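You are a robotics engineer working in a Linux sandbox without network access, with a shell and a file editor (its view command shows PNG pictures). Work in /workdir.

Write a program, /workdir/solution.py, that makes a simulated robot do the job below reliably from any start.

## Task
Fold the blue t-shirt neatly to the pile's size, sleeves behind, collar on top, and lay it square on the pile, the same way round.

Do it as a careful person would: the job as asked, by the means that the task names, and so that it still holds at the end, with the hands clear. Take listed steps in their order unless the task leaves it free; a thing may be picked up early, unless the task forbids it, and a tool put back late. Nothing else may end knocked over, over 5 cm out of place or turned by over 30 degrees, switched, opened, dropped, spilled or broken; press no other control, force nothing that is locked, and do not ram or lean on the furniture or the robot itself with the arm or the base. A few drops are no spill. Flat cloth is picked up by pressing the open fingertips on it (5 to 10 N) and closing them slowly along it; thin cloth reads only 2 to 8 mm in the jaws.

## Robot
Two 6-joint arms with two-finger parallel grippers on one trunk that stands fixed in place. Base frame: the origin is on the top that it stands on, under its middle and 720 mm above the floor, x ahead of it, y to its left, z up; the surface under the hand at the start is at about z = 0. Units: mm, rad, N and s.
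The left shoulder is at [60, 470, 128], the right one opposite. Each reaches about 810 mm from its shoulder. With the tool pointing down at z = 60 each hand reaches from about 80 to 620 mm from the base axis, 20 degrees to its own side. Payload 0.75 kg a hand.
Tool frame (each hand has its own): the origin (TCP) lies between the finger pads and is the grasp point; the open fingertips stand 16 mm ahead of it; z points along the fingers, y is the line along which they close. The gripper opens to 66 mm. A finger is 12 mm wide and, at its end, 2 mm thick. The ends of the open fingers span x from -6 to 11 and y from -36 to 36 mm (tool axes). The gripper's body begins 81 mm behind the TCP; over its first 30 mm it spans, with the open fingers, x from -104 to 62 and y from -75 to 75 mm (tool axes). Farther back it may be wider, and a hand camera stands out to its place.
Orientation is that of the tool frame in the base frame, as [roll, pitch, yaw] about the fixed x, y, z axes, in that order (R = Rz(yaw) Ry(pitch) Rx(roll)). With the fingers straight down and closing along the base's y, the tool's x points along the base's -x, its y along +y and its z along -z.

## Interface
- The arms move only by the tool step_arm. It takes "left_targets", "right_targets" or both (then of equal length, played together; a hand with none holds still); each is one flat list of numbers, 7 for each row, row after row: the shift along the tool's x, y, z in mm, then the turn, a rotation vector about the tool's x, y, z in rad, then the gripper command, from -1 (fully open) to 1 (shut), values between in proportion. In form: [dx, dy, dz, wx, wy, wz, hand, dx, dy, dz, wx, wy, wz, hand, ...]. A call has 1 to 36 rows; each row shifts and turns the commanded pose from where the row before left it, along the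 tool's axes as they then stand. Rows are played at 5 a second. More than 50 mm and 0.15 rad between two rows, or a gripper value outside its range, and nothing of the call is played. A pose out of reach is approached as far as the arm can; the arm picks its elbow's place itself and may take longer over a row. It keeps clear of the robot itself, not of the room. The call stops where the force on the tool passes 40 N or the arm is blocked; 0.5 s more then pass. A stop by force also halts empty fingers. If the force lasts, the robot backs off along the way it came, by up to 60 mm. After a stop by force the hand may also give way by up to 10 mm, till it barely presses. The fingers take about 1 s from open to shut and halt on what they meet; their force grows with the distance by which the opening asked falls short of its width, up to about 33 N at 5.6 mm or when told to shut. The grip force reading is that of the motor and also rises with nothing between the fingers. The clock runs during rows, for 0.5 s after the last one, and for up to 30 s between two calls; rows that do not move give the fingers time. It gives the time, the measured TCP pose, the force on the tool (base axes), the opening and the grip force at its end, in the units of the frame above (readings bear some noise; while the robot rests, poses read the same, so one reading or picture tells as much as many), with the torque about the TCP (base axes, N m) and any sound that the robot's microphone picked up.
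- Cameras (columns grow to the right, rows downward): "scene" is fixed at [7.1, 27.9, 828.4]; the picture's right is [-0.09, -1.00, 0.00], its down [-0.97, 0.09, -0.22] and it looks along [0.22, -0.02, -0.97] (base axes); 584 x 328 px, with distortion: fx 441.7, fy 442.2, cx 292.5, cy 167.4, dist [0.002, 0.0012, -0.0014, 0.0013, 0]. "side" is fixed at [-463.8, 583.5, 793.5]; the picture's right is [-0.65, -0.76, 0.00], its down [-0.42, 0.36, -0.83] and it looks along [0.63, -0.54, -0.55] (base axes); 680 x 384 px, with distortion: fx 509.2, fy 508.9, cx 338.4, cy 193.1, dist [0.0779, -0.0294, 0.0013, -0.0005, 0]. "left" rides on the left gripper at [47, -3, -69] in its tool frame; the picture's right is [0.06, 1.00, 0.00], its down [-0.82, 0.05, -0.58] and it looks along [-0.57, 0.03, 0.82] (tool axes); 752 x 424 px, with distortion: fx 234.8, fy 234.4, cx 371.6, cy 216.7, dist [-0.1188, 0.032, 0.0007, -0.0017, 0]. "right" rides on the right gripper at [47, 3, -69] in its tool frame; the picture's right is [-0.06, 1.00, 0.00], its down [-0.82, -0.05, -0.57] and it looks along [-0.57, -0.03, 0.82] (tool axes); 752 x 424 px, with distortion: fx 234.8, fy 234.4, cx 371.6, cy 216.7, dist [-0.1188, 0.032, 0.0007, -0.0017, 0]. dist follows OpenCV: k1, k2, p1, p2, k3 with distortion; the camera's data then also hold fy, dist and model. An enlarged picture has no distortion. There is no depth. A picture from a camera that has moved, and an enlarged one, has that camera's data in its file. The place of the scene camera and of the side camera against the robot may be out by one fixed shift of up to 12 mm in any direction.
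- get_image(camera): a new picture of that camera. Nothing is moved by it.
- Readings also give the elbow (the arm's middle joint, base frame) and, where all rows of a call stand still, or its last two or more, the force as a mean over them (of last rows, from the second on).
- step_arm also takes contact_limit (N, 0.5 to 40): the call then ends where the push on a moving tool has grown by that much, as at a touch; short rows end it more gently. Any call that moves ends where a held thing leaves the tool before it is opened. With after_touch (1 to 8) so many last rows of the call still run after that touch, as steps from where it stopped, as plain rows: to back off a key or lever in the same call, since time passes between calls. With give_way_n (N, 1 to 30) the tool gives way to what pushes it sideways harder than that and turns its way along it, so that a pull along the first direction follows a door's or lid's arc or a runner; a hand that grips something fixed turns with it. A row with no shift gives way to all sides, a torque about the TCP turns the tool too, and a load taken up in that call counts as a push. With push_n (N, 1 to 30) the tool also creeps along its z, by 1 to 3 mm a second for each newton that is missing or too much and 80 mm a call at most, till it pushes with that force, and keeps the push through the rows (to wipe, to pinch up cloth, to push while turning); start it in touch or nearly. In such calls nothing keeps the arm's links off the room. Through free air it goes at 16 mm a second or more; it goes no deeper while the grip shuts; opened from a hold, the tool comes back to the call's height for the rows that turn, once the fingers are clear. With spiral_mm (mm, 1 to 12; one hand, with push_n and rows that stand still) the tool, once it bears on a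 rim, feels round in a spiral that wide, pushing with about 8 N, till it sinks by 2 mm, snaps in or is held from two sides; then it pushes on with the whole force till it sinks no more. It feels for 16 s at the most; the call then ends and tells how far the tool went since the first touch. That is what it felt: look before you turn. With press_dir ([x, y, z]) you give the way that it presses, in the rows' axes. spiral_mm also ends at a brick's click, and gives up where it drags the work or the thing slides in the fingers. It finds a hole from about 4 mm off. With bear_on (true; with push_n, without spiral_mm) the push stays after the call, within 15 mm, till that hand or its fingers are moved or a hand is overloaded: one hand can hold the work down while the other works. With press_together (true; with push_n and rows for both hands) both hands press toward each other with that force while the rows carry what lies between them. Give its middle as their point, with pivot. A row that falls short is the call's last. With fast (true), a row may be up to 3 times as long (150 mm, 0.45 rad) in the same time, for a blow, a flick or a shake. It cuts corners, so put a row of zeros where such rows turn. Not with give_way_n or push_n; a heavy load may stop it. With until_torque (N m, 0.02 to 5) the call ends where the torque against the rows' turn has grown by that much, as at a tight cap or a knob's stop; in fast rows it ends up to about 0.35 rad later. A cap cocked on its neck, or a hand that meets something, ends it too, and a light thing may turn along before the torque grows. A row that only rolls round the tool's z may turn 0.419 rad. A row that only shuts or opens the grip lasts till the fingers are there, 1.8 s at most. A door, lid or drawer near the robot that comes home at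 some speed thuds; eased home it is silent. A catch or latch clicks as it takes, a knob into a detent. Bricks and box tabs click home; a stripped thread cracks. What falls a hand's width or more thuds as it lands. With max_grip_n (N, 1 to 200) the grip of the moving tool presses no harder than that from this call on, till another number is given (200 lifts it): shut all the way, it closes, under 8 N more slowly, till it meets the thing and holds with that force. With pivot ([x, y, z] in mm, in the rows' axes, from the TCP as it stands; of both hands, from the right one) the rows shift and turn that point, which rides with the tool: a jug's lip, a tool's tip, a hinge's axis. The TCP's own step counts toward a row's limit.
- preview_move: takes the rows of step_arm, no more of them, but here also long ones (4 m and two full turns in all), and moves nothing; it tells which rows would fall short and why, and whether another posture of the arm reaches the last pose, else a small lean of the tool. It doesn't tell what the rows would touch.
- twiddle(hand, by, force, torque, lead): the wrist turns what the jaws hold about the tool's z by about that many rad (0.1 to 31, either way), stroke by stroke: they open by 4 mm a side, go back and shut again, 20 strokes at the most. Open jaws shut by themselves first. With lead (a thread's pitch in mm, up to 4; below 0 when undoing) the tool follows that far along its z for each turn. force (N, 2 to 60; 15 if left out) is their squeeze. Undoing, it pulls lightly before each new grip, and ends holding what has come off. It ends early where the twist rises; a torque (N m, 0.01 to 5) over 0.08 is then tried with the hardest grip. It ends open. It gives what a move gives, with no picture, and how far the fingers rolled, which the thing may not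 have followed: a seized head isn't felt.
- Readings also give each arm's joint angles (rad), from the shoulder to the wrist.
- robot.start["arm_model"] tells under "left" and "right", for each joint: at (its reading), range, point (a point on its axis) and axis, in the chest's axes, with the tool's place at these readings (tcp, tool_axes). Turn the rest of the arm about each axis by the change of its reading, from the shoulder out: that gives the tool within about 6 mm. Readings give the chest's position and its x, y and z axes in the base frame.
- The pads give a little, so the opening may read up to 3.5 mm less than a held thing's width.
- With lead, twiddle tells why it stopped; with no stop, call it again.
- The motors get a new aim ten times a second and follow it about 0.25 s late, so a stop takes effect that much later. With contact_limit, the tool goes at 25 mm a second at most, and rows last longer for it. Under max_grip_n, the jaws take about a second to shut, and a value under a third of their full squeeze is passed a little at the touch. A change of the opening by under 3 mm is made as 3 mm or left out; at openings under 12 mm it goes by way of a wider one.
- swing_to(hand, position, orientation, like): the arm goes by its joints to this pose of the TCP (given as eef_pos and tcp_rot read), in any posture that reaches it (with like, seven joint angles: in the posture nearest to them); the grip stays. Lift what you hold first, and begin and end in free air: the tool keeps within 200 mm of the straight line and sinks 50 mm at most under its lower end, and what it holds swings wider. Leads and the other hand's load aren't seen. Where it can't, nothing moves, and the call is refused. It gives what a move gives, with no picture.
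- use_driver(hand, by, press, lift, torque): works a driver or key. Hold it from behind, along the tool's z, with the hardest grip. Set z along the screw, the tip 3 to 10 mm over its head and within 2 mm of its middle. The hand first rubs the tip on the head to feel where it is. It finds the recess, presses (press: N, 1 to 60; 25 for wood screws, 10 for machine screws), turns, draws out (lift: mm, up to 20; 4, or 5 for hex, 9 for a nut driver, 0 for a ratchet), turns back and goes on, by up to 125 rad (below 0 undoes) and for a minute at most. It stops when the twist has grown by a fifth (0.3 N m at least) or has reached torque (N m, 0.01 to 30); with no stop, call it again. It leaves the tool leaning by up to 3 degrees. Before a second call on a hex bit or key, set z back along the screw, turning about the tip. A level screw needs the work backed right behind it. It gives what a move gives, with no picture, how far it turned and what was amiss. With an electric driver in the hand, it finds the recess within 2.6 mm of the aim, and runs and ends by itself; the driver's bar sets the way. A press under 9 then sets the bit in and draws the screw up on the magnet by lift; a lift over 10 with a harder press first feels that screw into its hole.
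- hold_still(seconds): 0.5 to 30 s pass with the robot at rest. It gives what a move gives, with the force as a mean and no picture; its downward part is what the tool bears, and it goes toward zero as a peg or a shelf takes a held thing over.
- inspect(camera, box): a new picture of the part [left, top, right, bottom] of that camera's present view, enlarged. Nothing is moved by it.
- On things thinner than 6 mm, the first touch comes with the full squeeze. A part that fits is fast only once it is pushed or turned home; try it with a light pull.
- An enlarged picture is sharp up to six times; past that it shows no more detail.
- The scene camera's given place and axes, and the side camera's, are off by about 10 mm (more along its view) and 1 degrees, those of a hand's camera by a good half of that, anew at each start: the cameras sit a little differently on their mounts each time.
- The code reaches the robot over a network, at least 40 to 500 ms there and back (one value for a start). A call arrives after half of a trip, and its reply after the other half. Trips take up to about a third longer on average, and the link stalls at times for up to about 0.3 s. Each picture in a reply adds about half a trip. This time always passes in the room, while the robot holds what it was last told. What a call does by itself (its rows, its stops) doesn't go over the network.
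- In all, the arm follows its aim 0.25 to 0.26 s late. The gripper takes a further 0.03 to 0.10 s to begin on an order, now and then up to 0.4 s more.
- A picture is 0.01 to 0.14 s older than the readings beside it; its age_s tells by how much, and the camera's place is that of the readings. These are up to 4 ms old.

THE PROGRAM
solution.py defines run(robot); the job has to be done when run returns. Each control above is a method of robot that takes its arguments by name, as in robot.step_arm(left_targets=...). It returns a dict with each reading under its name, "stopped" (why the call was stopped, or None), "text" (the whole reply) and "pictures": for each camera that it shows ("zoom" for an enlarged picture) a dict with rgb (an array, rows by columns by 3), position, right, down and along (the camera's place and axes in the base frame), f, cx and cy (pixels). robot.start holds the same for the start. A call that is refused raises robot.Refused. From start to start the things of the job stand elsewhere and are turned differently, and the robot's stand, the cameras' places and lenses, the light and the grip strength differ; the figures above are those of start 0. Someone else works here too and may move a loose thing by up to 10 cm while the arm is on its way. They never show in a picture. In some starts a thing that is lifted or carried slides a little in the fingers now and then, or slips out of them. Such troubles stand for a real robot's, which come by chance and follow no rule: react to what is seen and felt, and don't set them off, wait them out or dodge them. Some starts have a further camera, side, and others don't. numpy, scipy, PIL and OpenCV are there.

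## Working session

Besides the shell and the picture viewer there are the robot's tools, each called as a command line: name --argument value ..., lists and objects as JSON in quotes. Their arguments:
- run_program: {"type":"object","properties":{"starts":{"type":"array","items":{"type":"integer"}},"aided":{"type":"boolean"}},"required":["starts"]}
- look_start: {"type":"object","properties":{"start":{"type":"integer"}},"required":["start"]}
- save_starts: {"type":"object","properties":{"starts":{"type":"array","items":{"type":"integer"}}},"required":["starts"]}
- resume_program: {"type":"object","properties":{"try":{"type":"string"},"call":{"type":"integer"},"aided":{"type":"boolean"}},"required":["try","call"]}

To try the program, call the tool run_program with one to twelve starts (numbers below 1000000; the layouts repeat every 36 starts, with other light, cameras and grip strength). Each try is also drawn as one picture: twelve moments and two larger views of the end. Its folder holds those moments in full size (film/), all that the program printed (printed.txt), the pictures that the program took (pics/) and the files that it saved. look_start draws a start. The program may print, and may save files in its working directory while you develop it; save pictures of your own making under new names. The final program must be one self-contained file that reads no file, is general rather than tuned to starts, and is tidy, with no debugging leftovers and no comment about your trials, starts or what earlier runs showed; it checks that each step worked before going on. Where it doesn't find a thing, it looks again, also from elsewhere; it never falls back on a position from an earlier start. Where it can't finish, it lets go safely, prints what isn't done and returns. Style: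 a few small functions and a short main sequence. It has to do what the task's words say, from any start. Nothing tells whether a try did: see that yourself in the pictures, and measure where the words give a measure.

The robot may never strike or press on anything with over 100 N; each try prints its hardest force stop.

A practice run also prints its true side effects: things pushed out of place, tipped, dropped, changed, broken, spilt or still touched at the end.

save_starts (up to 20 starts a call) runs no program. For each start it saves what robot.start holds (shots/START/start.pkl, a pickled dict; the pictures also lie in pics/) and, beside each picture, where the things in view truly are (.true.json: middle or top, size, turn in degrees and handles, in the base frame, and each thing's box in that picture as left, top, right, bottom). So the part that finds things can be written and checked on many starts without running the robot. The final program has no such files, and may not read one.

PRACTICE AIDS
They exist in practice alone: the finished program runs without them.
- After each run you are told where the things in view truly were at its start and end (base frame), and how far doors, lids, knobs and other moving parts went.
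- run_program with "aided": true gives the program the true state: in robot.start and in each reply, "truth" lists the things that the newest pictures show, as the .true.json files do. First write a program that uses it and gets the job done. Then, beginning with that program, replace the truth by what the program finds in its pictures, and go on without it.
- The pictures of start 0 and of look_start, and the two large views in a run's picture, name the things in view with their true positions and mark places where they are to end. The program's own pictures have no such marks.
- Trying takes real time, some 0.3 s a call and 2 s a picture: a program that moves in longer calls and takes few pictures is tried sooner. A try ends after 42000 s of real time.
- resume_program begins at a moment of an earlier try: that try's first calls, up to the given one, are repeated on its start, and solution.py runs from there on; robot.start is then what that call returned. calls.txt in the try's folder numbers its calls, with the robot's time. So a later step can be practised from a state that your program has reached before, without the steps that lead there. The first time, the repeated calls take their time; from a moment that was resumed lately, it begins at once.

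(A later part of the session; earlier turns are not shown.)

```bash
cd /workdir/dev; cat core.py
```

```text
"""Fold the crumpled blue t-shirt and lay it on the pile.

The shirt is lifted by its cuffs and spread, taken again at the hem and at a shoulder, laid down
to and fro so that both sides and sleeves fold behind, picked up across its middle and laid doubled
on the pile. Lengths are in mm and angles in rad, in the base frame unless a Frame is named.
"""
from collections import namedtuple

import cv2
import numpy as np
from scipy.spatial.transform import Rotation

HANDS = ("left", "right")
SIDE = {"left": 1, "right": -1}
ARM_ROOT = {hand: np.array([60.0, 470 * SIDE[hand], 128]) for hand in HANDS}
OPEN, SHUT, KEEP = 66, 0, np.nan

# The spread shirt: u across from its middle, v from the collar down to the hem.
HALF_SHIRT = [(0, 8), (30, 6), (53, 0), (140, 43), (247, 100), (199, 180), (157, 171), (157, 422)]
SHIRT = HALF_SHIRT + [(-u, v) for u, v in HALF_SHIRT[::-1]]
FOLDED_LENGTH = 222

# The crumpled shirt from above: u runs from the cuff at one end to the cuff at the other.
HEAP = [(238, 22), (208, 51), (195, 46), (148, 56), (112, 73), (85, 61), (61, 70), (38, 52), (37, 13),
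        (25, 5), (5, 4), (-6, -18), (8, -29), (11, -38), (-7, -83), (17, -107), (44, -97), (61, -103),
        (133, -69), (161, -84), (189, -60), (196, -46), (249, -22)]

# A place to pinch: its point on an outline, the way that the hand faces there, the hand's lean and opening,
# the part of the outline (middle, half size) by which it is found, and how far (mm, rad) it may be from a guess.
Grip = namedtuple("Grip", "name outline point facing lean jaws spot size doubt z")
CUFFS = (Grip("the first cuff", HEAP, (8, -14), (1, 0), 0.3, 50, (8, -14), (90, 100), (110, 0.15), 18),
         Grip("the second cuff", HEAP, (230, -10), (-1, 0), 0.3, 44, (230, -10), (90, 100), (110, 0.15), 8))
HEM = Grip("the hem", SHIRT, (97, 406), (0, -1), 0.25, 40, (130, 415), (85, 60), (75, 0.6), 5)
SHOULDER = Grip("the shoulder", SHIRT, (96, 37), (0, 1), 0.2, 44, (80, 15), (100, 60), (36, 0.2), 6)

# The pile's top: v from its middle toward the collar.
PILE = [(-90, -108), (90, -108), (90, 108), (-90, 108)]
PILE_TOP = 42


class Trouble(Exception):
    """A step has not worked and the job cannot go on."""


# ---------------------------------------------------------------- geometry

def unit(angle):
    return np.array([np.cos(angle), np.sin(angle)])


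def heading(vector):
    return np.arctan2(vector[1], vector[0])


def left_of(vector):
    return np.array([-vector[1], vector[0]])


def wrap(angle, around=0.0, period=2 * np.pi):
    return around + (angle - around + period / 2) % period - period / 2


class Frame:
    """Axes on the table with v along angle; u lies to its right, or to its left if flip is -1."""

    def __init__(self, origin, angle, flip=1):
        self.origin, self.angle, self.flip = np.array(origin, float), angle, flip
        self.v = unit(angle)
        self.u = -flip * left_of(self.v)

    def at(self, points):
        return self.origin + np.asarray(points, float) @ [self.u, self.v]

    def inside(self, xy):
        return (np.asarray(xy) - self.origin) @ np.transpose([self.u, self.v])

    def pinned(self, point, xy, turn=0.0):
        """This frame turned and shifted so that its own point comes to lie at xy."""
        angle = self.angle + turn
        return Frame(xy - Frame((0, 0), angle, self.flip).at(point), angle, self.flip)


# ---------------------------------------------------------------- arms

def aim(xy=(KEEP, KEEP), z=KEEP, yaw=KEEP, lean=(KEEP, KEEP), jaws=KEEP):
    """A goal for one hand. It faces along yaw, closes across that, and its fingers tilt toward lean."""
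    return np.array([*xy, z, yaw, *lean, jaws], float)


def tilt(lean):
    return Rotation.from_rotvec(np.asarray(lean) @ [[0, -1, 0], [1, 0, 0]])


def strain(hand, tcp, leans):
    """How far each lean is from what the arm can do at tcp without meeting its own stand."""
    fingers = tilt(leans).apply([0, 0, -1])
    wrist = tcp - 200 * fingers
    arm, out = wrist - ARM_ROOT[hand], (tcp - ARM_ROOT[hand])[:2]
    length, level = np.linalg.norm(arm, axis=1), np.linalg.norm(arm[:, :2], axis=1)
    slope = np.arctan2(level, arm[:, 2]) + np.arccos(np.minimum(length / 606, 1))
    forearm = np.c_[arm[:, :2] * (np.sin(slope) / level)[:, None], np.cos(slope)]
    pole = np.hypot(wrist[:, 0] - np.interp(wrist[:, 2], [100, 420], [0, -100]),
                    np.maximum(wrist[:, 1] * SIDE[hand] - 40, 0))
    most_lean = np.interp(np.linalg.norm(out), [120, 160, 205, 260], [0.05, 0.42, 0.7, 2])
    excess = [length - 596, 200 * (np.cos(2.08) - (forearm * fingers).sum(1)), 90 - pole,
              200 * (leans @ unit(heading(out)) - most_lean)]
    return np.maximum(excess, 0).sum(0)


def nearest_lean(hand, goal):
    """The goal's lean, or the nearest one that the arm can take."""
    lean = goal[4:6]
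    if strain(hand, goal[:3], lean[None])[0] > 0:
        for spacing in (0.1, 0.01):
            leans = lean + spacing * np.mgrid[-16:17, -16:17].reshape(2, -1).T
            lean = leans[np.argmin(strain(hand, goal[:3], leans) + np.linalg.norm(leans - goal[4:6], axis=1))]
    return lean


def tool_pose(hand, goal):
    return goal[:3], tilt(nearest_lean(hand, goal)) * Rotation.from_euler("yz", [np.pi, goal[3]])


def levelled(hand, goal):
    """The goal turned so that the hand faces the way it has to lean, which keeps both fingertips level."""
    lean = nearest_lean(hand, goal)
    return aim(goal[:2], goal[2], heading(lean), lean, goal[6])


class Arms:
    """Moves the hands through goals and keeps track of the poses that were commanded."""

    def __init__(self, robot):
        self.robot, self.readings, self.goal, self.sent = robot, robot.start, {}, {}
        self.mount = {hand: np.zeros(3) for hand in HANDS}
        for hand in HANDS:
            self.take_measured(hand, self.opening(hand))

    def position(self, hand):
        return np.array(self.readings[hand + "_eef_pos"], float)

    def rotation(self, hand):
        return Rotation.from_euler("xyz", self.readings[hand + "_tcp_rot"])

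    def opening(self, hand):
        return self.readings[hand + "_gripper_width"]

    def holds(self, hand):
        return 1 < self.opening(hand) < 15

    def take_measured(self, hand, jaws):
        self.sent[hand] = position, rotation = self.position(hand), self.rotation(hand)
        fingers = rotation.apply([0, 0, 1])
        lean = unit(heading(fingers)) * np.arccos(np.clip(-fingers[2], -1, 1))
        yaw = heading((tilt(lean).inv() * rotation).apply([-1, 0, 0]))
        self.goal[hand] = aim(position[:2], position[2], wrap(yaw, heading(position - ARM_ROOT[hand])), lean, jaws)

    def plan(self, leg, hands, step):
        """Rows that lead the hands to the goals of one leg, each with the pose where it ends."""
        start = dict(self.goal)
        for hand in set(hands) & set(leg):
            goal = self.goal[hand] = np.where(np.isnan(leg[hand]), start[hand], leg[hand])
            goal[3] = wrap(goal[3], heading(goal[:3] - ARM_ROOT[hand]))
        ways = {hand: self.goal[hand] - start[hand] for hand in hands}
        count = max(max(np.linalg.norm(way[:3]) / leg.get("step", step), np.linalg.norm(way[3:6]) / 0.13)
                    for way in ways.values())
        for share in np.linspace(0, 1, max(int(np.ceil(count)), leg.get("rows", 1)) + 1)[1:]:
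            poses = {hand: tool_pose(hand, start[hand] + ways[hand] * share) for hand in hands}
            steps = {hand: (poses[hand][0] - self.sent[hand][0], (self.sent[hand][1].inv() * poses[hand][1]).as_rotvec())
                     for hand in hands}
            parts = 1 + int(max(max(np.linalg.norm(shift) / 49.5, np.linalg.norm(turn) / 0.149)
                                for shift, turn in steps.values()))
            for _ in range(parts):
                row = {}
                for hand, (shift, turn) in steps.items():
                    position, rotation = self.sent[hand]
                    row[hand] = [*rotation.inv().apply(shift / parts), *turn / parts,
                                 np.clip(1 - self.goal[hand][6] / 33, -1, 1)]
                    self.sent[hand] = position + shift / parts, rotation * Rotation.from_rotvec(turn / parts)
                yield row, dict(self.sent)

    def move(self, *legs, step=45, **options):
        """Play legs like {hand: aim(...)}; a leg may also name its "step" in mm or its least number of "rows"."""
        hands = [hand for hand in HANDS if any(hand in leg for leg in legs)]
        rows = [row for leg in legs for row in self.plan(leg, hands, step)]
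        for first in range(0, len(rows), 36):
            batch = rows[first:first + 36]
            targets = {hand + "_targets": [float(x) for row, _ in batch for x in row[hand]] for hand in hands}
            self.readings = self.robot.step_arm(**targets, **options)
            short = max(np.linalg.norm(self.position(hand) - batch[-1][1][hand][0]) for hand in hands) > 40
            if self.readings["stopped"] or short:
                for hand in hands:
                    self.take_measured(hand, self.goal[hand][6])
                raise Trouble(self.readings["stopped"] or "an arm fell short of its goal")

    def trim(self, hands, axes=(1, 1, 1)):
        """Make up for the sag and friction of the joints; gives what was added to each goal."""
        extra = {hand: np.r_[(self.goal[hand][:3] - self.position(hand)) * axes, 0, 0, 0, 0] for hand in hands}
        self.move({hand: self.goal[hand] + extra[hand] for hand in hands})
        return extra

    def rise(self, hands, z):
        low = [hand for hand in hands if self.goal[hand][2] < z]
        if low:
            self.move({hand: aim(z=z) for hand in low})

    def park(self, hands=HANDS):
        self.rise(hands, 170)
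        self.move({hand: aim((260, 400 * SIDE[hand]), 300, -SIDE[hand] * np.pi / 2, (0, -0.2 * SIDE[hand]), OPEN)
                   for hand in hands})

    def let_go(self, hands, away=(0, 0)):
        """Open a little, so that the fingers do not spread the cloth, and draw them out of it."""
        goals = {hand: self.goal[hand] for hand in hands}
        self.move(dict({hand: aim(jaws=30) for hand in hands}, rows=3),
                  dict({hand: aim(goal[:2] + away, goal[2] + 45) for hand, goal in goals.items()}, step=25),
                  {hand: aim(z=max(130, goal[2] + 60)) for hand, goal in goals.items()})

    def pinch(self, goals, what):
        """Press the open fingertips on the cloth at the goals and shut them; a miss is tried again harder."""
        goals = {hand: levelled(hand, goal) for hand, goal in goals.items()}
        for attempt in range(4):
            self.move(dict({hand: goal + np.r_[unit(goal[3]) * 4 * attempt, 0, 0, 0, 0, 0]
                            for hand, goal in goals.items()}, rows=3), step=25)
            self.trim(goals, (1, 1, 0))
            self.move({hand: aim(z=13 - 2.5 * attempt) for hand in goals}, step=10)
            self.move({hand: aim(jaws=SHUT) for hand in goals}, max_grip_n=25)
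            weak = [hand for hand in goals if self.holds(hand) and self.readings[hand + "_grip_force"] < 18]
            if weak:
                self.move({hand: aim(z=28) for hand in weak}, step=8)
                self.move({hand: aim(jaws=SHUT) for hand in weak}, max_grip_n=25)
            goals = {hand: goal for hand, goal in goals.items() if not self.holds(hand)}
            if not goals:
                return
            self.move(dict({hand: aim(z=45, jaws=goal[6]) for hand, goal in goals.items()}, rows=3))
        raise Trouble("the fingers got no hold of " + what)

    def carry(self, *legs, step=45):
        """Move, and check that every hand that held the shirt still does."""
        holding = [hand for hand in HANDS if self.goal[hand][6] == SHUT]
        self.move(*legs, step=step)
        if not all(self.holds(hand) for hand in holding):
            raise Trouble("the shirt slipped out of the fingers")


# ---------------------------------------------------------------- seeing

def project(camera, points):
    rays = np.asarray(points, float) - camera["position"]
    depth = np.maximum(rays @ camera["along"], 1e-3)
    x, y = rays @ camera["right"] / depth, rays @ camera["down"] / depth
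    k1, k2, p1, p2 = camera["dist"][:4]
    r2 = np.minimum(x * x + y * y, 9)
    gain = 1 + k1 * r2 + k2 * r2 * r2
    return np.stack([camera["f"] * (x * gain + 2 * p1 * x * y + p2 * (r2 + 2 * x * x)) + camera["cx"],
                     camera["fy"] * (y * gain + p1 * (r2 + 2 * y * y) + 2 * p2 * x * y) + camera["cy"]], -1)


def tints(rgb):
    """Blue and green against red, with the grey table as zero, and the smoothed picture."""
    smooth = cv2.GaussianBlur(rgb.astype(np.float32), (0, 0), 0.8)
    r, g, b = np.log(smooth + 12).transpose(2, 0, 1)
    b, g = b - r, g - r
    grey = (np.abs(b + 0.05) < 0.22) & (np.abs(g - 0.45 * b) < 0.07) & (smooth.min(2) > 50) & (smooth.max(2) < 240)
    if grey.any():
        b, g = b - np.median(b[grey]), g - np.median(g[grey])
    return b, g, smooth


def blue(rgb):
    b, g, smooth = tints(rgb)
    sure = (b > 0.3) & (g > 0.1) & (b > g)
    pale = (b > np.interp(smooth[..., 2], [215, 252], [0.3, 0.1])) & (b > g - 0.02) & (g > 0.03)
    count, patches = cv2.connectedComponents((sure | pale).astype(np.uint8))
    return (np.bincount(patches[sure], minlength=count) > 40)[patches]


def green(rgb):
    b, g, smooth = tints(rgb)
    return (g - 0.45 * b > 0.04) & (b < 0.2) & (smooth[..., 1] > 60) | (smooth[..., 1] > 245) & (b < 0.2)


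def fingertips(arms, hand):
    return arms.position(hand) + arms.rotation(hand).apply([(6, side * arms.opening(hand) / 2, 16) for side in (-1, 1)])


def picture(arms, name):
    camera = dict(arms.robot.get_image(camera=name)["pictures"][name])
    if name in HANDS:
        camera["position"] = camera["position"] + arms.rotation(name).apply(arms.mount[name])
    return camera


def calibrate(arms, hand):
    """Correct the place of a hand's camera by where it sees its own dark fingertips."""
    camera, tips, offsets = picture(arms, hand), fingertips(arms, hand), []
    grey, expected = np.log(camera["rgb"].mean(2, dtype=np.float32) + 20), project(camera, tips)
    for side, tip in zip((-1, 1), expected):
        wedge = np.ones((61, 61), np.float32)
        cv2.fillPoly(wedge, [np.array([(0, 0), (60, 30), (60, 70), (18, 70), (-4, 16)]) * (side, 1) + (30, 20)], 0)
        around = cv2.getRectSubPix(grey, (121, 121), (tip[0], tip[1] + 10))
        _, score, _, at = cv2.minMaxLoc(cv2.matchTemplate(around, wedge, cv2.TM_CCOEFF_NORMED))
        if score < 0.7:
            return
        offsets += [at[0] - 30, at[1] - 30]
    slopes = [(project(camera, tips - axis) - expected).ravel() for axis in arms.rotation(hand).apply(np.eye(3))]
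    arms.mount[hand] = arms.mount[hand] + np.linalg.lstsq(np.transpose(slopes), offsets, rcond=None)[0]


class View:
    """A new picture, read on a level plane: +1 on the colour sought, -1 off it, 0 where it does not tell."""

    def __init__(self, arms, name, colour, z):
        self.camera, self.z = picture(arms, name), z
        self.evidence = colour(self.camera["rgb"]).astype(np.float32) * 2 - 1
        if name in HANDS:
            for side, tip in zip((-1, 1), project(self.camera, fingertips(arms, name))):
                finger = np.array([(-16, -16), (10, -12), (330, 30), (450, 30), (450, 330), (60, 330), (-18, 25)]) * (side, 1)
                cv2.fillPoly(self.evidence, [np.int32(tip + finger)], 0)

    def __call__(self, xy):
        pixels = project(self.camera, np.concatenate([xy, np.full_like(xy[..., :1], self.z)], -1))
        return cv2.remap(self.evidence, pixels.astype(np.float32), None, cv2.INTER_LINEAR)


def square(half, cell):
    line = np.arange(-int(half / cell), int(half / cell) + 1) * float(cell)
    return np.stack(np.meshgrid(line, line), -1)


def fit(view, outline, frame, spot, size, reach, span, cell=2):
    """Shift frame by up to reach and turn it by up to span till the outline, within size of its
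    point spot, suits the view best. Gives that frame and the share of the outline that agrees."""
    grid = square(max(size), cell)
    inside = np.zeros(grid.shape[:2], np.uint8)
    cv2.fillPoly(inside, [np.int32(((np.array(outline) - spot) / cell + len(grid) // 2) * 16)], 1, shift=4)
    depth = cell * (cv2.distanceTransform(inside, cv2.DIST_L2, 5) - cv2.distanceTransform(1 - inside, cv2.DIST_L2, 5))
    window = np.clip(3 - 3 * np.linalg.norm(grid / size, axis=2), 0, 1)
    weights = np.float32(np.sign(depth) * np.exp(-(np.clip(depth, -99, 99) / 22) ** 2) * window)
    best, search = (frame, -1), square(max(size) + reach, cell) + spot
    for turn in np.linspace(-span, span, 2 * int(span / 0.045) + 1):
        tried = frame.pinned(spot, frame.at(spot), turn)
        scores = cv2.matchTemplate(view(tried.at(search)), weights, cv2.TM_CCORR) / np.abs(weights).sum()
        _, score, _, at = cv2.minMaxLoc(scores)
        if score > best[1]:
            best = tried.pinned(spot, tried.at(spot + (np.array(at) - len(scores) // 2) * cell)), score
    return best


def edge(view, start, way, reach=150):
    """The distance from start along way at which the colour ends."""
    distances = np.arange(0.0, reach)
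    band = start + distances[:, None, None] * way + np.arange(-12, 13, 3)[:, None] * left_of(way)
    return distances[np.argmax(np.cumsum(view(band).mean(1)))]


def home_in(arms, hand, grip, frame):
    """Bring a hand down over a grip, fitting its outline anew on the way; gives the goal for the pinch."""
    arms.rise([hand], 150)
    for z, doubt in ((150, grip.doubt), (105, (26, 0.15)), (62, (12, 0))):
        facing = frame.at(grip.facing) - frame.origin
        arms.move({hand: aim(frame.at(grip.point), z, heading(facing), facing * grip.lean, OPEN)})
        frame, score = fit(View(arms, hand, blue, grip.z), grip.outline, frame, grip.spot, grip.size, *doubt)
        if score < 0.4:
            raise Trouble(grip.name + " was not found")
    return aim(frame.at(grip.point), 45, heading(facing), facing * grip.lean, grip.jaws)


def middle_across(arms, hand, point, along, colour, z, height=60):
    """Look at a band of colour from close above point; gives its middle there, its width and the view."""
    facing = unit(wrap(heading(along), heading(point - ARM_ROOT[hand][:2]), np.pi))
    arms.rise([hand], z + 60)
    arms.move({hand: aim(point + 20 * facing, max(z + height, arms.goal[hand][2]), heading(facing), (0, 0), OPEN)},
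              {hand: aim(z=z + height)})
    view = View(arms, hand, colour, z)
    left, right = (edge(view, point, side * left_of(along)) for side in (1, -1))
    return point + left_of(along) * (left - right) / 2, left + right, view


def find_end(arms, hand, tip, out, colour, z):
    """The middle of the end of a folded garment that points along out, and its width there."""
    for height in (140, 75):
        middle, width, view = middle_across(arms, hand, tip - 40 * out, out, colour, z, height)
        tip = middle + out * edge(view, middle - 30 * out, out) - 30 * out
    return tip, width


def find_heap(arms):
    heap, score = fit(View(arms, "scene", blue, 12), HEAP, Frame((100, 0), np.pi / 2), (120, -15), (190, 150), 300, np.pi, 4)
    if score < 0.5:
        raise Trouble("the crumpled shirt was not found")
    return heap


def find_pile(arms):
    """The pile's frame, from the parked hands, and the hand on its side."""
    fits = {hand: fit(View(arms, hand, green, PILE_TOP), PILE, Frame((200, 230 * SIDE[hand]), 0), (0, 0), (170, 190), 190,
                      np.pi / 2, 4) for hand in HANDS}
    hand = max(HANDS, key=lambda name: fits[name][1])
    return fits[hand][0], hand


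def measure_pile(arms, hand, pile):
    ends = [find_end(arms, hand, pile.at((0, 108 * side)), pile.v * side, green, PILE_TOP - 4)[0] for side in (1, -1)]
    arms.park([hand])
    return Frame((ends[0] + ends[1]) / 2, heading(ends[0] - ends[1]))


# ---------------------------------------------------------------- folding

def take(arms, frame, **grips):
    goals = {hand: home_in(arms, hand, grip, frame) for hand, grip in grips.items()}
    arms.pinch(goals, " and ".join(grip.name for grip in grips.values()))


def spread(arms, way):
    """Let the shirt hang by its cuffs and lay it face up with the hem toward x * way; the left hand lets go."""
    x, y = (315, 65) if way > 0 else (160, 130)

    def hold(back, half, z, lean, **pace):
        return dict({hand: aim((x - way * back, y + side * half), z, -side * np.pi / 2, (0, -side * lean))
                     for hand, side in SIDE.items()}, **pace)
    arms.carry(dict({hand: aim(z=100) for hand in HANDS}, step=30), hold(way * (x - 270), 160, 280, 0.5),
               hold(40, 210, 400, 0.6), hold(10, 228, 360, 0.5, step=25), hold(0, 228, 320, 0.4, step=15))
    left_x = max(190, x - 225 * way)
    arms.carry(hold(90, 228, 260, 0.4),
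               dict(left=aim((left_x, y + 228), 140, lean=(0, -0.3)), right=aim((max(135, x - 225 * way), y - 228), 140)),
               dict(left=aim((left_x, y + 210), 110 if way > 0 else 70)))
    arms.let_go(["left"])
    arms.move(dict(left=aim((280, y + 170), 300, jaws=OPEN)))
    return Frame((0, 0), np.pi / 2 * (1 - way), way).pinned(HEM.point, (290, -50) if way > 0 else (175, 48))


def lay_collar(arms, way):
    """Hang the shirt by cuff and hem and lay its collar part flat; the right hand lets go."""
    y, cuff = (-200, (180, 120)) if way > 0 else (0, (160, 105))

    def spot(ahead, left):
        return 282 + way * ahead, y + left
    arms.carry(dict(left=aim(z=100), right=aim(z=200), step=30),
               dict(left=aim((270 + 40 * way, y + 170), 400, -np.pi / 2 * (1 + way / 2), (0, -0.3)),
                    right=aim((270 - 40 * way, y - 70), 300, np.pi / 2 * (1 + way / 2), (0, 0.2))),
               dict(left=aim(spot(-70, 215), 530, -np.pi / 2, (0, 0)), right=aim(spot(-70, -90), 430, np.pi / 2 * (1 + way), (0, 0))),
               dict(left=aim(spot(-165, 198), 480), right=aim(spot(-160, -120), 405), step=25))
    arms.carry(dict(left=aim(spot(-140, 216), 365), right=aim(spot(-130, -100), 290)),
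               dict(left=aim(spot(-20, 360), 150), right=aim(spot(*cuff), 70)), step=35)
    arms.let_go(["right"])
    return Frame((0, 0), np.pi / 2 + 0.3 * way, way).pinned(SHOULDER.point, spot(80, 44))


def free_place(pile, way):
    """Where the long folded strip can lie clear of the pile, in reach of both hands."""
    angle, middle, shift = (1.47, (287, -50), (0, -1)) if way > 0 else (2.1, (290, 55), (0.3, 1))
    rim = pile.at(square(1, 0.2).reshape(-1, 2) * (95, 112))
    for distance in range(0, 200, 5):
        strip = Frame((0, 0), angle, way).pinned((0, 211), middle + distance * np.array(shift))
        if (np.abs(strip.inside(rim) - (0, 211)) > (120, 223)).any(1).all():
            return strip
    raise Trouble("there is no room beside the pile")


def fold_sides(arms, strip):
    """Hang the shirt by one side and lay it down to and fro, so that both sides come to lie under it."""
    grips = {"right": np.array(SHOULDER.point) - (0, 3), "left": np.array(HEM.point) + (0, 3)}

    def hold(shift, z, lean=0.0, **pace):
        return dict({hand: aim(strip.at(grip + (shift, 0)), z, heading(-strip.v * SIDE[hand]),
                               -strip.v * SIDE[hand] * 0.15 - strip.u * lean) for hand, grip in grips.items()}, **pace)
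    y = arms.goal["left"][1]
    arms.carry(dict(left=aim(z=200), right=aim(z=100), step=30),
               dict(left=aim((280, y - 12), 390, -np.pi / 2, (0, -0.2)), right=aim((280, y - 380), 390, np.pi / 2, (0, 0.2))),
               hold(22, 370), hold(22, 370, rows=3))
    arms.carry(hold(-82, 305), hold(-182, 230), hold(-212, 200), step=30)
    arms.carry(hold(-194, 190), hold(-134, 165, 0.1), hold(-59, 105, 0.3), hold(-19, 50, 0.5), hold(-4, 28, 0.5, step=12), step=25)
    arms.let_go(HANDS, away=strip.u * 20)


def measure_strip(arms, strip):
    """The strip's frame with its origin where it is to be doubled."""
    collar, collar_width = find_end(arms, "right", strip.at((0, 4)), -strip.v, blue, 8)
    arms.park(["right"])
    hem, hem_width = find_end(arms, "left", strip.at((0, 422)), strip.v, blue, 8)
    along = unit(heading(hem - collar))
    middle, width, _ = middle_across(arms, "left", collar + along * (FOLDED_LENGTH - 6), along, blue, 8)
    arms.park(["left"])
    print("strip", collar, hem, middle, collar_width, width, hem_width)
    return Frame(middle, heading(-along))


def astride(frame, v, z, way, lean, **pace):
    """Goals for both hands, facing each other across the v axis of frame."""
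    return dict({hand: aim(frame.at((62 * way * side, v)), z, heading(-frame.u * way * side), -frame.u * way * side * lean)
                 for hand, side in SIDE.items()}, **pace)


def lay_on_pile(arms, fold, pile):
    """Lift the strip across its middle, so that it hangs doubled, and lay it down from the collar on."""
    way = -np.sign(pile.v[0])
    arms.move(astride(fold, 0, 200, way, 0.55), astride(fold, 0, 80, way, 0.55))
    arms.pinch({hand: np.r_[goal[:6], 44] for hand, goal in astride(fold, 0, 45, way, 0.55).items()}, "the strip")
    high, start = PILE_TOP + FOLDED_LENGTH + 25, pile.at((0, 155))
    lifted = fold.at((0, 110 if way < 0 else 0))
    turn = wrap(pile.angle - fold.angle)
    arms.carry(astride(fold, 10, 90, way, 0.55, step=25),
               *[astride(Frame(lifted + (start - lifted) * share, fold.angle + turn * share), 0, high, way, 0.55 + 0.2 * share)
                 for share in np.linspace(0, 1, 5)],
               astride(pile, 155, high - 35, way, 0.75, rows=4), step=30)
    extra = arms.trim(HANDS)
    arms.carry(*[{hand: goal + extra[hand] * share for hand, goal in astride(pile, v, PILE_TOP + z, way, 0.75).items()}
                 for v, z, share in ((74, 180, 1), (-25, 88, 0.5), (-85, 38, 0))],
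               astride(pile, -108, PILE_TOP + 27, way, 0.75, step=12), step=25)
    arms.let_go(HANDS, away=-pile.v * 15)


def run(robot):
    arms = Arms(robot)
    try:
        arms.park()
        for hand in HANDS:
            calibrate(arms, hand)
        heap = find_heap(arms)
        way = -np.sign(heap.u[1])
        pile, hand = find_pile(arms)
        if pile.v[0] * way > 0:
            pile = Frame(pile.origin, pile.angle + np.pi)
        pile = measure_pile(arms, hand, pile)
        take(arms, heap, left=CUFFS[int(way < 0)], right=CUFFS[int(way > 0)])
        take(arms, spread(arms, way), left=HEM)
        take(arms, lay_collar(arms, way), right=SHOULDER)
        strip = free_place(pile, way)
        fold_sides(arms, strip)
        fold = measure_strip(arms, strip)
        pile = measure_pile(arms, hand, pile)
        lay_on_pile(arms, fold, pile)
    except Trouble as trouble:
        print("Not done:", trouble)
        arms.let_go(HANDS)
    arms.park()
```

```bash
cd /workdir/dev; cat spy.py; echo ------; cat ghost.py; echo -----; cat ld.py; echo ----; cat show.py; cat dry.sh
```

```text
# ======================= dev only =======================
import sys as _sys, time as _time, pickle as _pickle, traceback as _tb
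np.set_printoptions(suppress=True,precision=1,linewidth=200)
_LOG=open('log.txt','w'); _REC=[]; _G={}
def print(*a):
    _LOG.write(' '.join(map(str,a))+'\n'); _LOG.flush()
_BODY=np.array([[x,y,z] for x in np.linspace(-104,62,6) for y in np.linspace(-75,75,5) for z in(-81,-111)]+[[x,y,z] for x in(47,85) for y in(-22,22) for z in(-55,-100)]+[[x,y,z] for x in(-30,30) for y in(-30,30) for z in(-160,-200,-230)]+[[0,y,z] for y in(-36,36) for z in(-40,16)])
_W={}
def _where():
    f=_sys._getframe(2); n=[]
    while f and f.f_code.co_name not in('run','_run'):
        if f.f_code.co_name not in('move','carry','picture','__init__','<dictcomp>','<listcomp>','_w','<lambda>'): n.append(f.f_code.co_name)
        f=f.f_back
    return '.'.join(n[::-1])
def _warn(tag,poses):
    P={h:p+R.apply(_BODY) for h,(p,R) in poses.items()}; d={'hands':np.linalg.norm(P['left'][:,None]-P['right'],axis=2).min()-30}
    for h,Q in P.items():
        x=np.interp(Q[:,2],[100,420],[0,-100]); d['pole'+h[0]]=(np.hypot(Q[:,0]-x,Q[:,1])-np.where(Q[:,2]<105,48,22)).min()-20
        d['window'+h[0]]=570-Q[:,0].max(); d['base'+h[0]]=np.linalg.norm((Q-ARM_ROOT[h])[:,:2],axis=1).min()-70
    for k,v in d.items():
        if v<_W.get((tag,k),0): _W[tag,k]=v
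class Spy:
    def __init__(s,robot): s.r=robot; s.start=robot.start; s.Refused=robot.Refused; s.truth=robot.start.get('truth'); s.n=0; s.dry=type(robot).__name__=='Fake'
    def step_arm(s,**a):
        tag=_where(); t0=_time.time(); A=_G['arms']; r=s.r.step_arm(**a); s.n+=1
        print('%d %s wall %.0f clock %s %s'%(s.n,tag,_time.time()-t0,r.get('clock'),r['stopped'] or ''))
        for h in HANDS:
            if h+'_targets' in a:
                R=Rotation.from_euler('xyz',r[h+'_tcp_rot']); M=R.as_matrix()
                print('    %s cmd %s off %s rot %s tilt %.0f cross %.0f F %s w %.1f gf %.0f'%(h[0],A.sent[h][0].round(),r[h+'_eef_pos']-A.sent[h][0],np.degrees((R*A.sent[h][1].inv()).as_rotvec()),np.degrees(np.arccos(np.clip(-M[2,2],-1,1))),np.degrees(np.arcsin(M[2,1])),r[h+'_force'],r[h+'_gripper_width'],r[h+'_grip_force']))
        x=[e for e in r['text'].split('chest axes')[1].split('\n')[1:] if e.strip()]+[e for e in r['text'].split('clock')[0].split('\n') if e.strip() and not s.dry]
        if x and x!=_G.get('x'): print('    TEXT',' '.join(x)[:400])
        _G['x']=x; _REC.append((tag,{k:v for k,v in r.items() if k not in('text','pictures')},dict(A.goal)))
        return r
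    def get_image(s,camera):
        r=s.r.get_image(camera=camera); s.n+=1
        if r.get('truth'): s.truth=r['truth']
        _REC.append(('pic '+camera,{k:v for k,v in r['pictures'][camera].items() if k!='rgb'},r.get('truth'),_where())); return r
    def __getattr__(s,k): return getattr(s.r,k)
def _shirt():
    T=[t for t in _G['spy'].truth or [] if 'blue' in t['name']]; return T[0] if T else None
def _pile():
    T=sorted([t for t in _G['spy'].truth or [] if 'folded' in t['name']],key=lambda t:-t['centre'][2])
    if T and T[0]['centre'][2]>25: _G['pile']=Frame(T[0]['centre'][:2],np.radians(T[0]['yaw']+90))
    return _G.get('pile')
def _tell(tag,F=None,cams=('scene',)):
    for c in cams:
        if c!='side' or c in _G['spy'].start['pictures']: _G['spy'].get_image(camera=c)
    t=_shirt()
    if t: print('  TRUTH',tag,[[*(F.inside(p[:2]) if F else np.array(p[:2])).round().astype(int).tolist(),int(p[2])] for p in(*t['own_corners'],t['neck'])],'top',t['top_z'],'corners',[(F.inside(p[:2]) if F else np.array(p[:2])).round().astype(int).tolist() for p in t['corners']])
def _hook(name,after=None,before=None,cls=None):
    f=getattr(cls,name) if cls else globals()[name]
    def _w(*a,**k):
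        if before: before(*a,**k)
        r=f(*a,**k); q=after(r,*a,**k) if after else None
        return r if q is None else q
    setattr(cls,name,_w) if cls else globals().__setitem__(name,_w)
def _fit(r,view,outline,frame,spot,*a):
    print('    FIT %.2f moved'%r[1],frame.inside(r[0].at(spot))-spot,'turn %.0f'%np.degrees(r[0].angle-frame.angle)); _REC.append(('fit',r[0].origin,r[0].angle,r[0].flip,r[1])); _G['frame']=r[0]
    if _G['spy'].dry and a[1]<150: return frame,1
def _pilecheck(tag,F):
    P=_pile()
    if P: print('  PILE',tag,P.inside(F.origin),'turn %.1f'%np.degrees(wrap(F.angle-P.angle)))
    _REC.append(('pile',F.origin,F.angle))
    if _G['spy'].dry: return P
_plan=Arms.plan
def _plan2(s,leg,hands,step):
    tag=_where().replace('._plan2','')
    for row in _plan(s,leg,hands,step): _warn(tag,row[1]); yield row
Arms.plan=_plan2
_hook('__init__',lambda r,s,robot:_G.__setitem__('arms',s),cls=Arms)
_hook('fit',_fit)
_hook('calibrate',lambda r,a,h:print('  MOUNT',h,a.mount[h]))
_hook('find_pile',lambda r,a:(_pilecheck('rough',r[0]),r[1]) if _G['spy'].dry else _pilecheck('rough',r[0]))
_hook('measure_pile',lambda r,*a:_pilecheck('near',r))
_hook('find_end',lambda r,a,h,tip,out,*k:print('    END moved',Frame(tip,heading(out)).inside(r[0]),'width',r[1]) or ((tip,180) if _G['spy'].dry or _G.get('ghost') and k[0] is blue else None))
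_hook('middle_across',lambda r,a,h,p,al,col,*k:(p,180,r[2]) if _G['spy'].dry or _G.get('ghost') and col is blue else None)
_hook('free_place',lambda r,*a:print('  STRIP at',r.origin))
_run=run
def run(robot):
    _G['spy']=s=Spy(robot); t0=_time.time(); _pile()
    try: _setup(s); _run(s); _finish(s)
    except Exception: print('CRASH',_tb.format_exc())
    print('WARN',' '.join('%s/%s:%d'%(*k,v) for k,v in _W.items() if v<-10)); print('total wall %.0f'%(_time.time()-t0)); _pickle.dump(_REC,open('log.pkl','wb'))
def _finish(s): pass
_cal=calibrate
def calibrate(a,h):
    if not _G['spy'].dry: _cal(a,h)
------
def _setup(s):
    _G['ghost']=True; Arms.holds=lambda a,h:True
    def pinch(a,goals,what):
        T=_shirt()
        if T and 'cuff' in what:
            A,B=np.array(T['own_corners'][2:])[:,:2]; H=Frame(A,heading(B-A)+np.pi/2); print('  CUFFS',*[min((H.inside(g[:2])-c.point for c in CUFFS),key=np.linalg.norm) for g in sorted(goals.values(),key=lambda g:H.inside(g[:2])[0])])
        _G['floor']=105; L={h:levelled(h,g) for h,g in goals.items()}; print('  LEVEL',what,[int(np.degrees(wrap(L[h][3]-goals[h][3]))) for h in L]); a.move({h:np.r_[g[:6],SHUT] for h,g in L.items()})
    Arms.pinch=pinch
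    tp=tool_pose
    def floor(h,g):
        g=g.copy()
        if np.abs(_G['P'].inside(g[:2])).max()>125 if 'P' in _G else True: g[2]=max(g[2],_G.get('floor',0))
        return tp(h,g)
    globals()['tool_pose']=floor
    _hook('fit',lambda r,v,o,f,*a:(f,1) if o is SHIRT else None)
    _hook('measure_pile',lambda r,*a:_G.__setitem__('P',r))
def _finish(s):
    a=_G['arms']; _G['floor']=0
    for z,opt in((9,{}),(20,dict(push_n=4))):
        a.move({h:aim((290,480*SIDE[h]),100,0,(0.2,0),44) for h in HANDS},{h:aim(z=45) for h in HANDS}); a.move({h:aim(z=z) for h in HANDS},step=10)
        try:
            if opt: a.move(dict({h:aim() for h in HANDS},rows=6),**opt); print(a.readings['text'])
            a.move({h:aim(jaws=SHUT) for h in HANDS},max_grip_n=25); a.move({h:aim(z=28) for h in HANDS},step=8); a.move({h:aim(jaws=SHUT) for h in HANDS},max_grip_n=25)
        except Exception as e: print('ERR',e)
        a.move({h:aim(z=100) for h in HANDS})
-----
import pickle,glob,cv2,numpy as np,json
from scipy.spatial.transform import Rotation as Rot
def pics(run,k):
    "yield (previous tag, name, cam with rgb, tool, truth, mirror)"
    d=glob.glob(f'/workdir/runs/{run}_start{k}')[0]; L=pickle.load(open(d+'/log.pkl','rb')); F=[f for f in sorted(glob.glob(d+'/pics/*.png')) if not f.split('/')[-1].startswith('000')]; i=0; out=[]; r=None; tag=''
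    for e in L:
        if e[0].startswith('pic '):
            c={k:(np.array(v) if isinstance(v,list) else v) for k,v in e[1].items()}; c['file']=F[i]; i+=1; n=e[0][4:]
            tool=(np.array(r[n+'_eef_pos']),Rot.from_euler('xyz',r[n+'_tcp_rot']).as_matrix(),r[n+'_gripper_width']) if n in('left','right') and r else None
            out.append((tag,n,c,tool,e[2],e[3] if len(e)>3 else 1))
        else: tag,r=e[0],e[1]
    return out
def rgb(c): c['rgb']=cv2.imread(c['file'])[...,::-1].copy(); return c
----
import sys,glob,cv2
from sheet import sheet
# usage: show.py run starts cam idx cols scale
run,starts,cam,idx=sys.argv[1:5]; cols=int(sys.argv[5]) if len(sys.argv)>5 else 3; sc=float(sys.argv[6]) if len(sys.argv)>6 else 1
ds=sorted(glob.glob(f'/workdir/runs/{run}_*'),key=lambda d:int(''.join(c for c in d.split('start')[-1].split('_')[0] if c.isdigit()) or 0))
if starts!='all': ds=[d for d in ds if d.split('start')[-1].split('_')[0] in starts.split(',')]
ims=[];lab=[]
for d in ds:
    fs=[f for f in sorted(glob.glob(d+'/pics/*.png')) if any(c in f.split('/')[-1] for c in cam.split(','))] if not cam.startswith('@') else sorted(glob.glob(d+'/'+cam[1:]))
    sel=fs if idx=='all' else [fs[int(i)] for i in idx.split(',') if -len(fs)<=int(i)<len(fs)]
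    for f in sel: ims.append(cv2.imread(f)); lab.append(d.split('start')[-1]+' '+f.split('/')[-1][:-4])
sheet(ims,cols,'/workdir/view/a.png',lab,sc)
for k in "$@"; do python3 fake.py $k 2>/dev/null; echo $k $(grep -E "STRIP|CRASH|Not done" /tmp/log.txt) $(grep LEVEL /tmp/log.txt | grep -o "\[.*") $(grep WARN /tmp/log.txt | tr ' ' '\n' | grep -E "$PAT"); done
```

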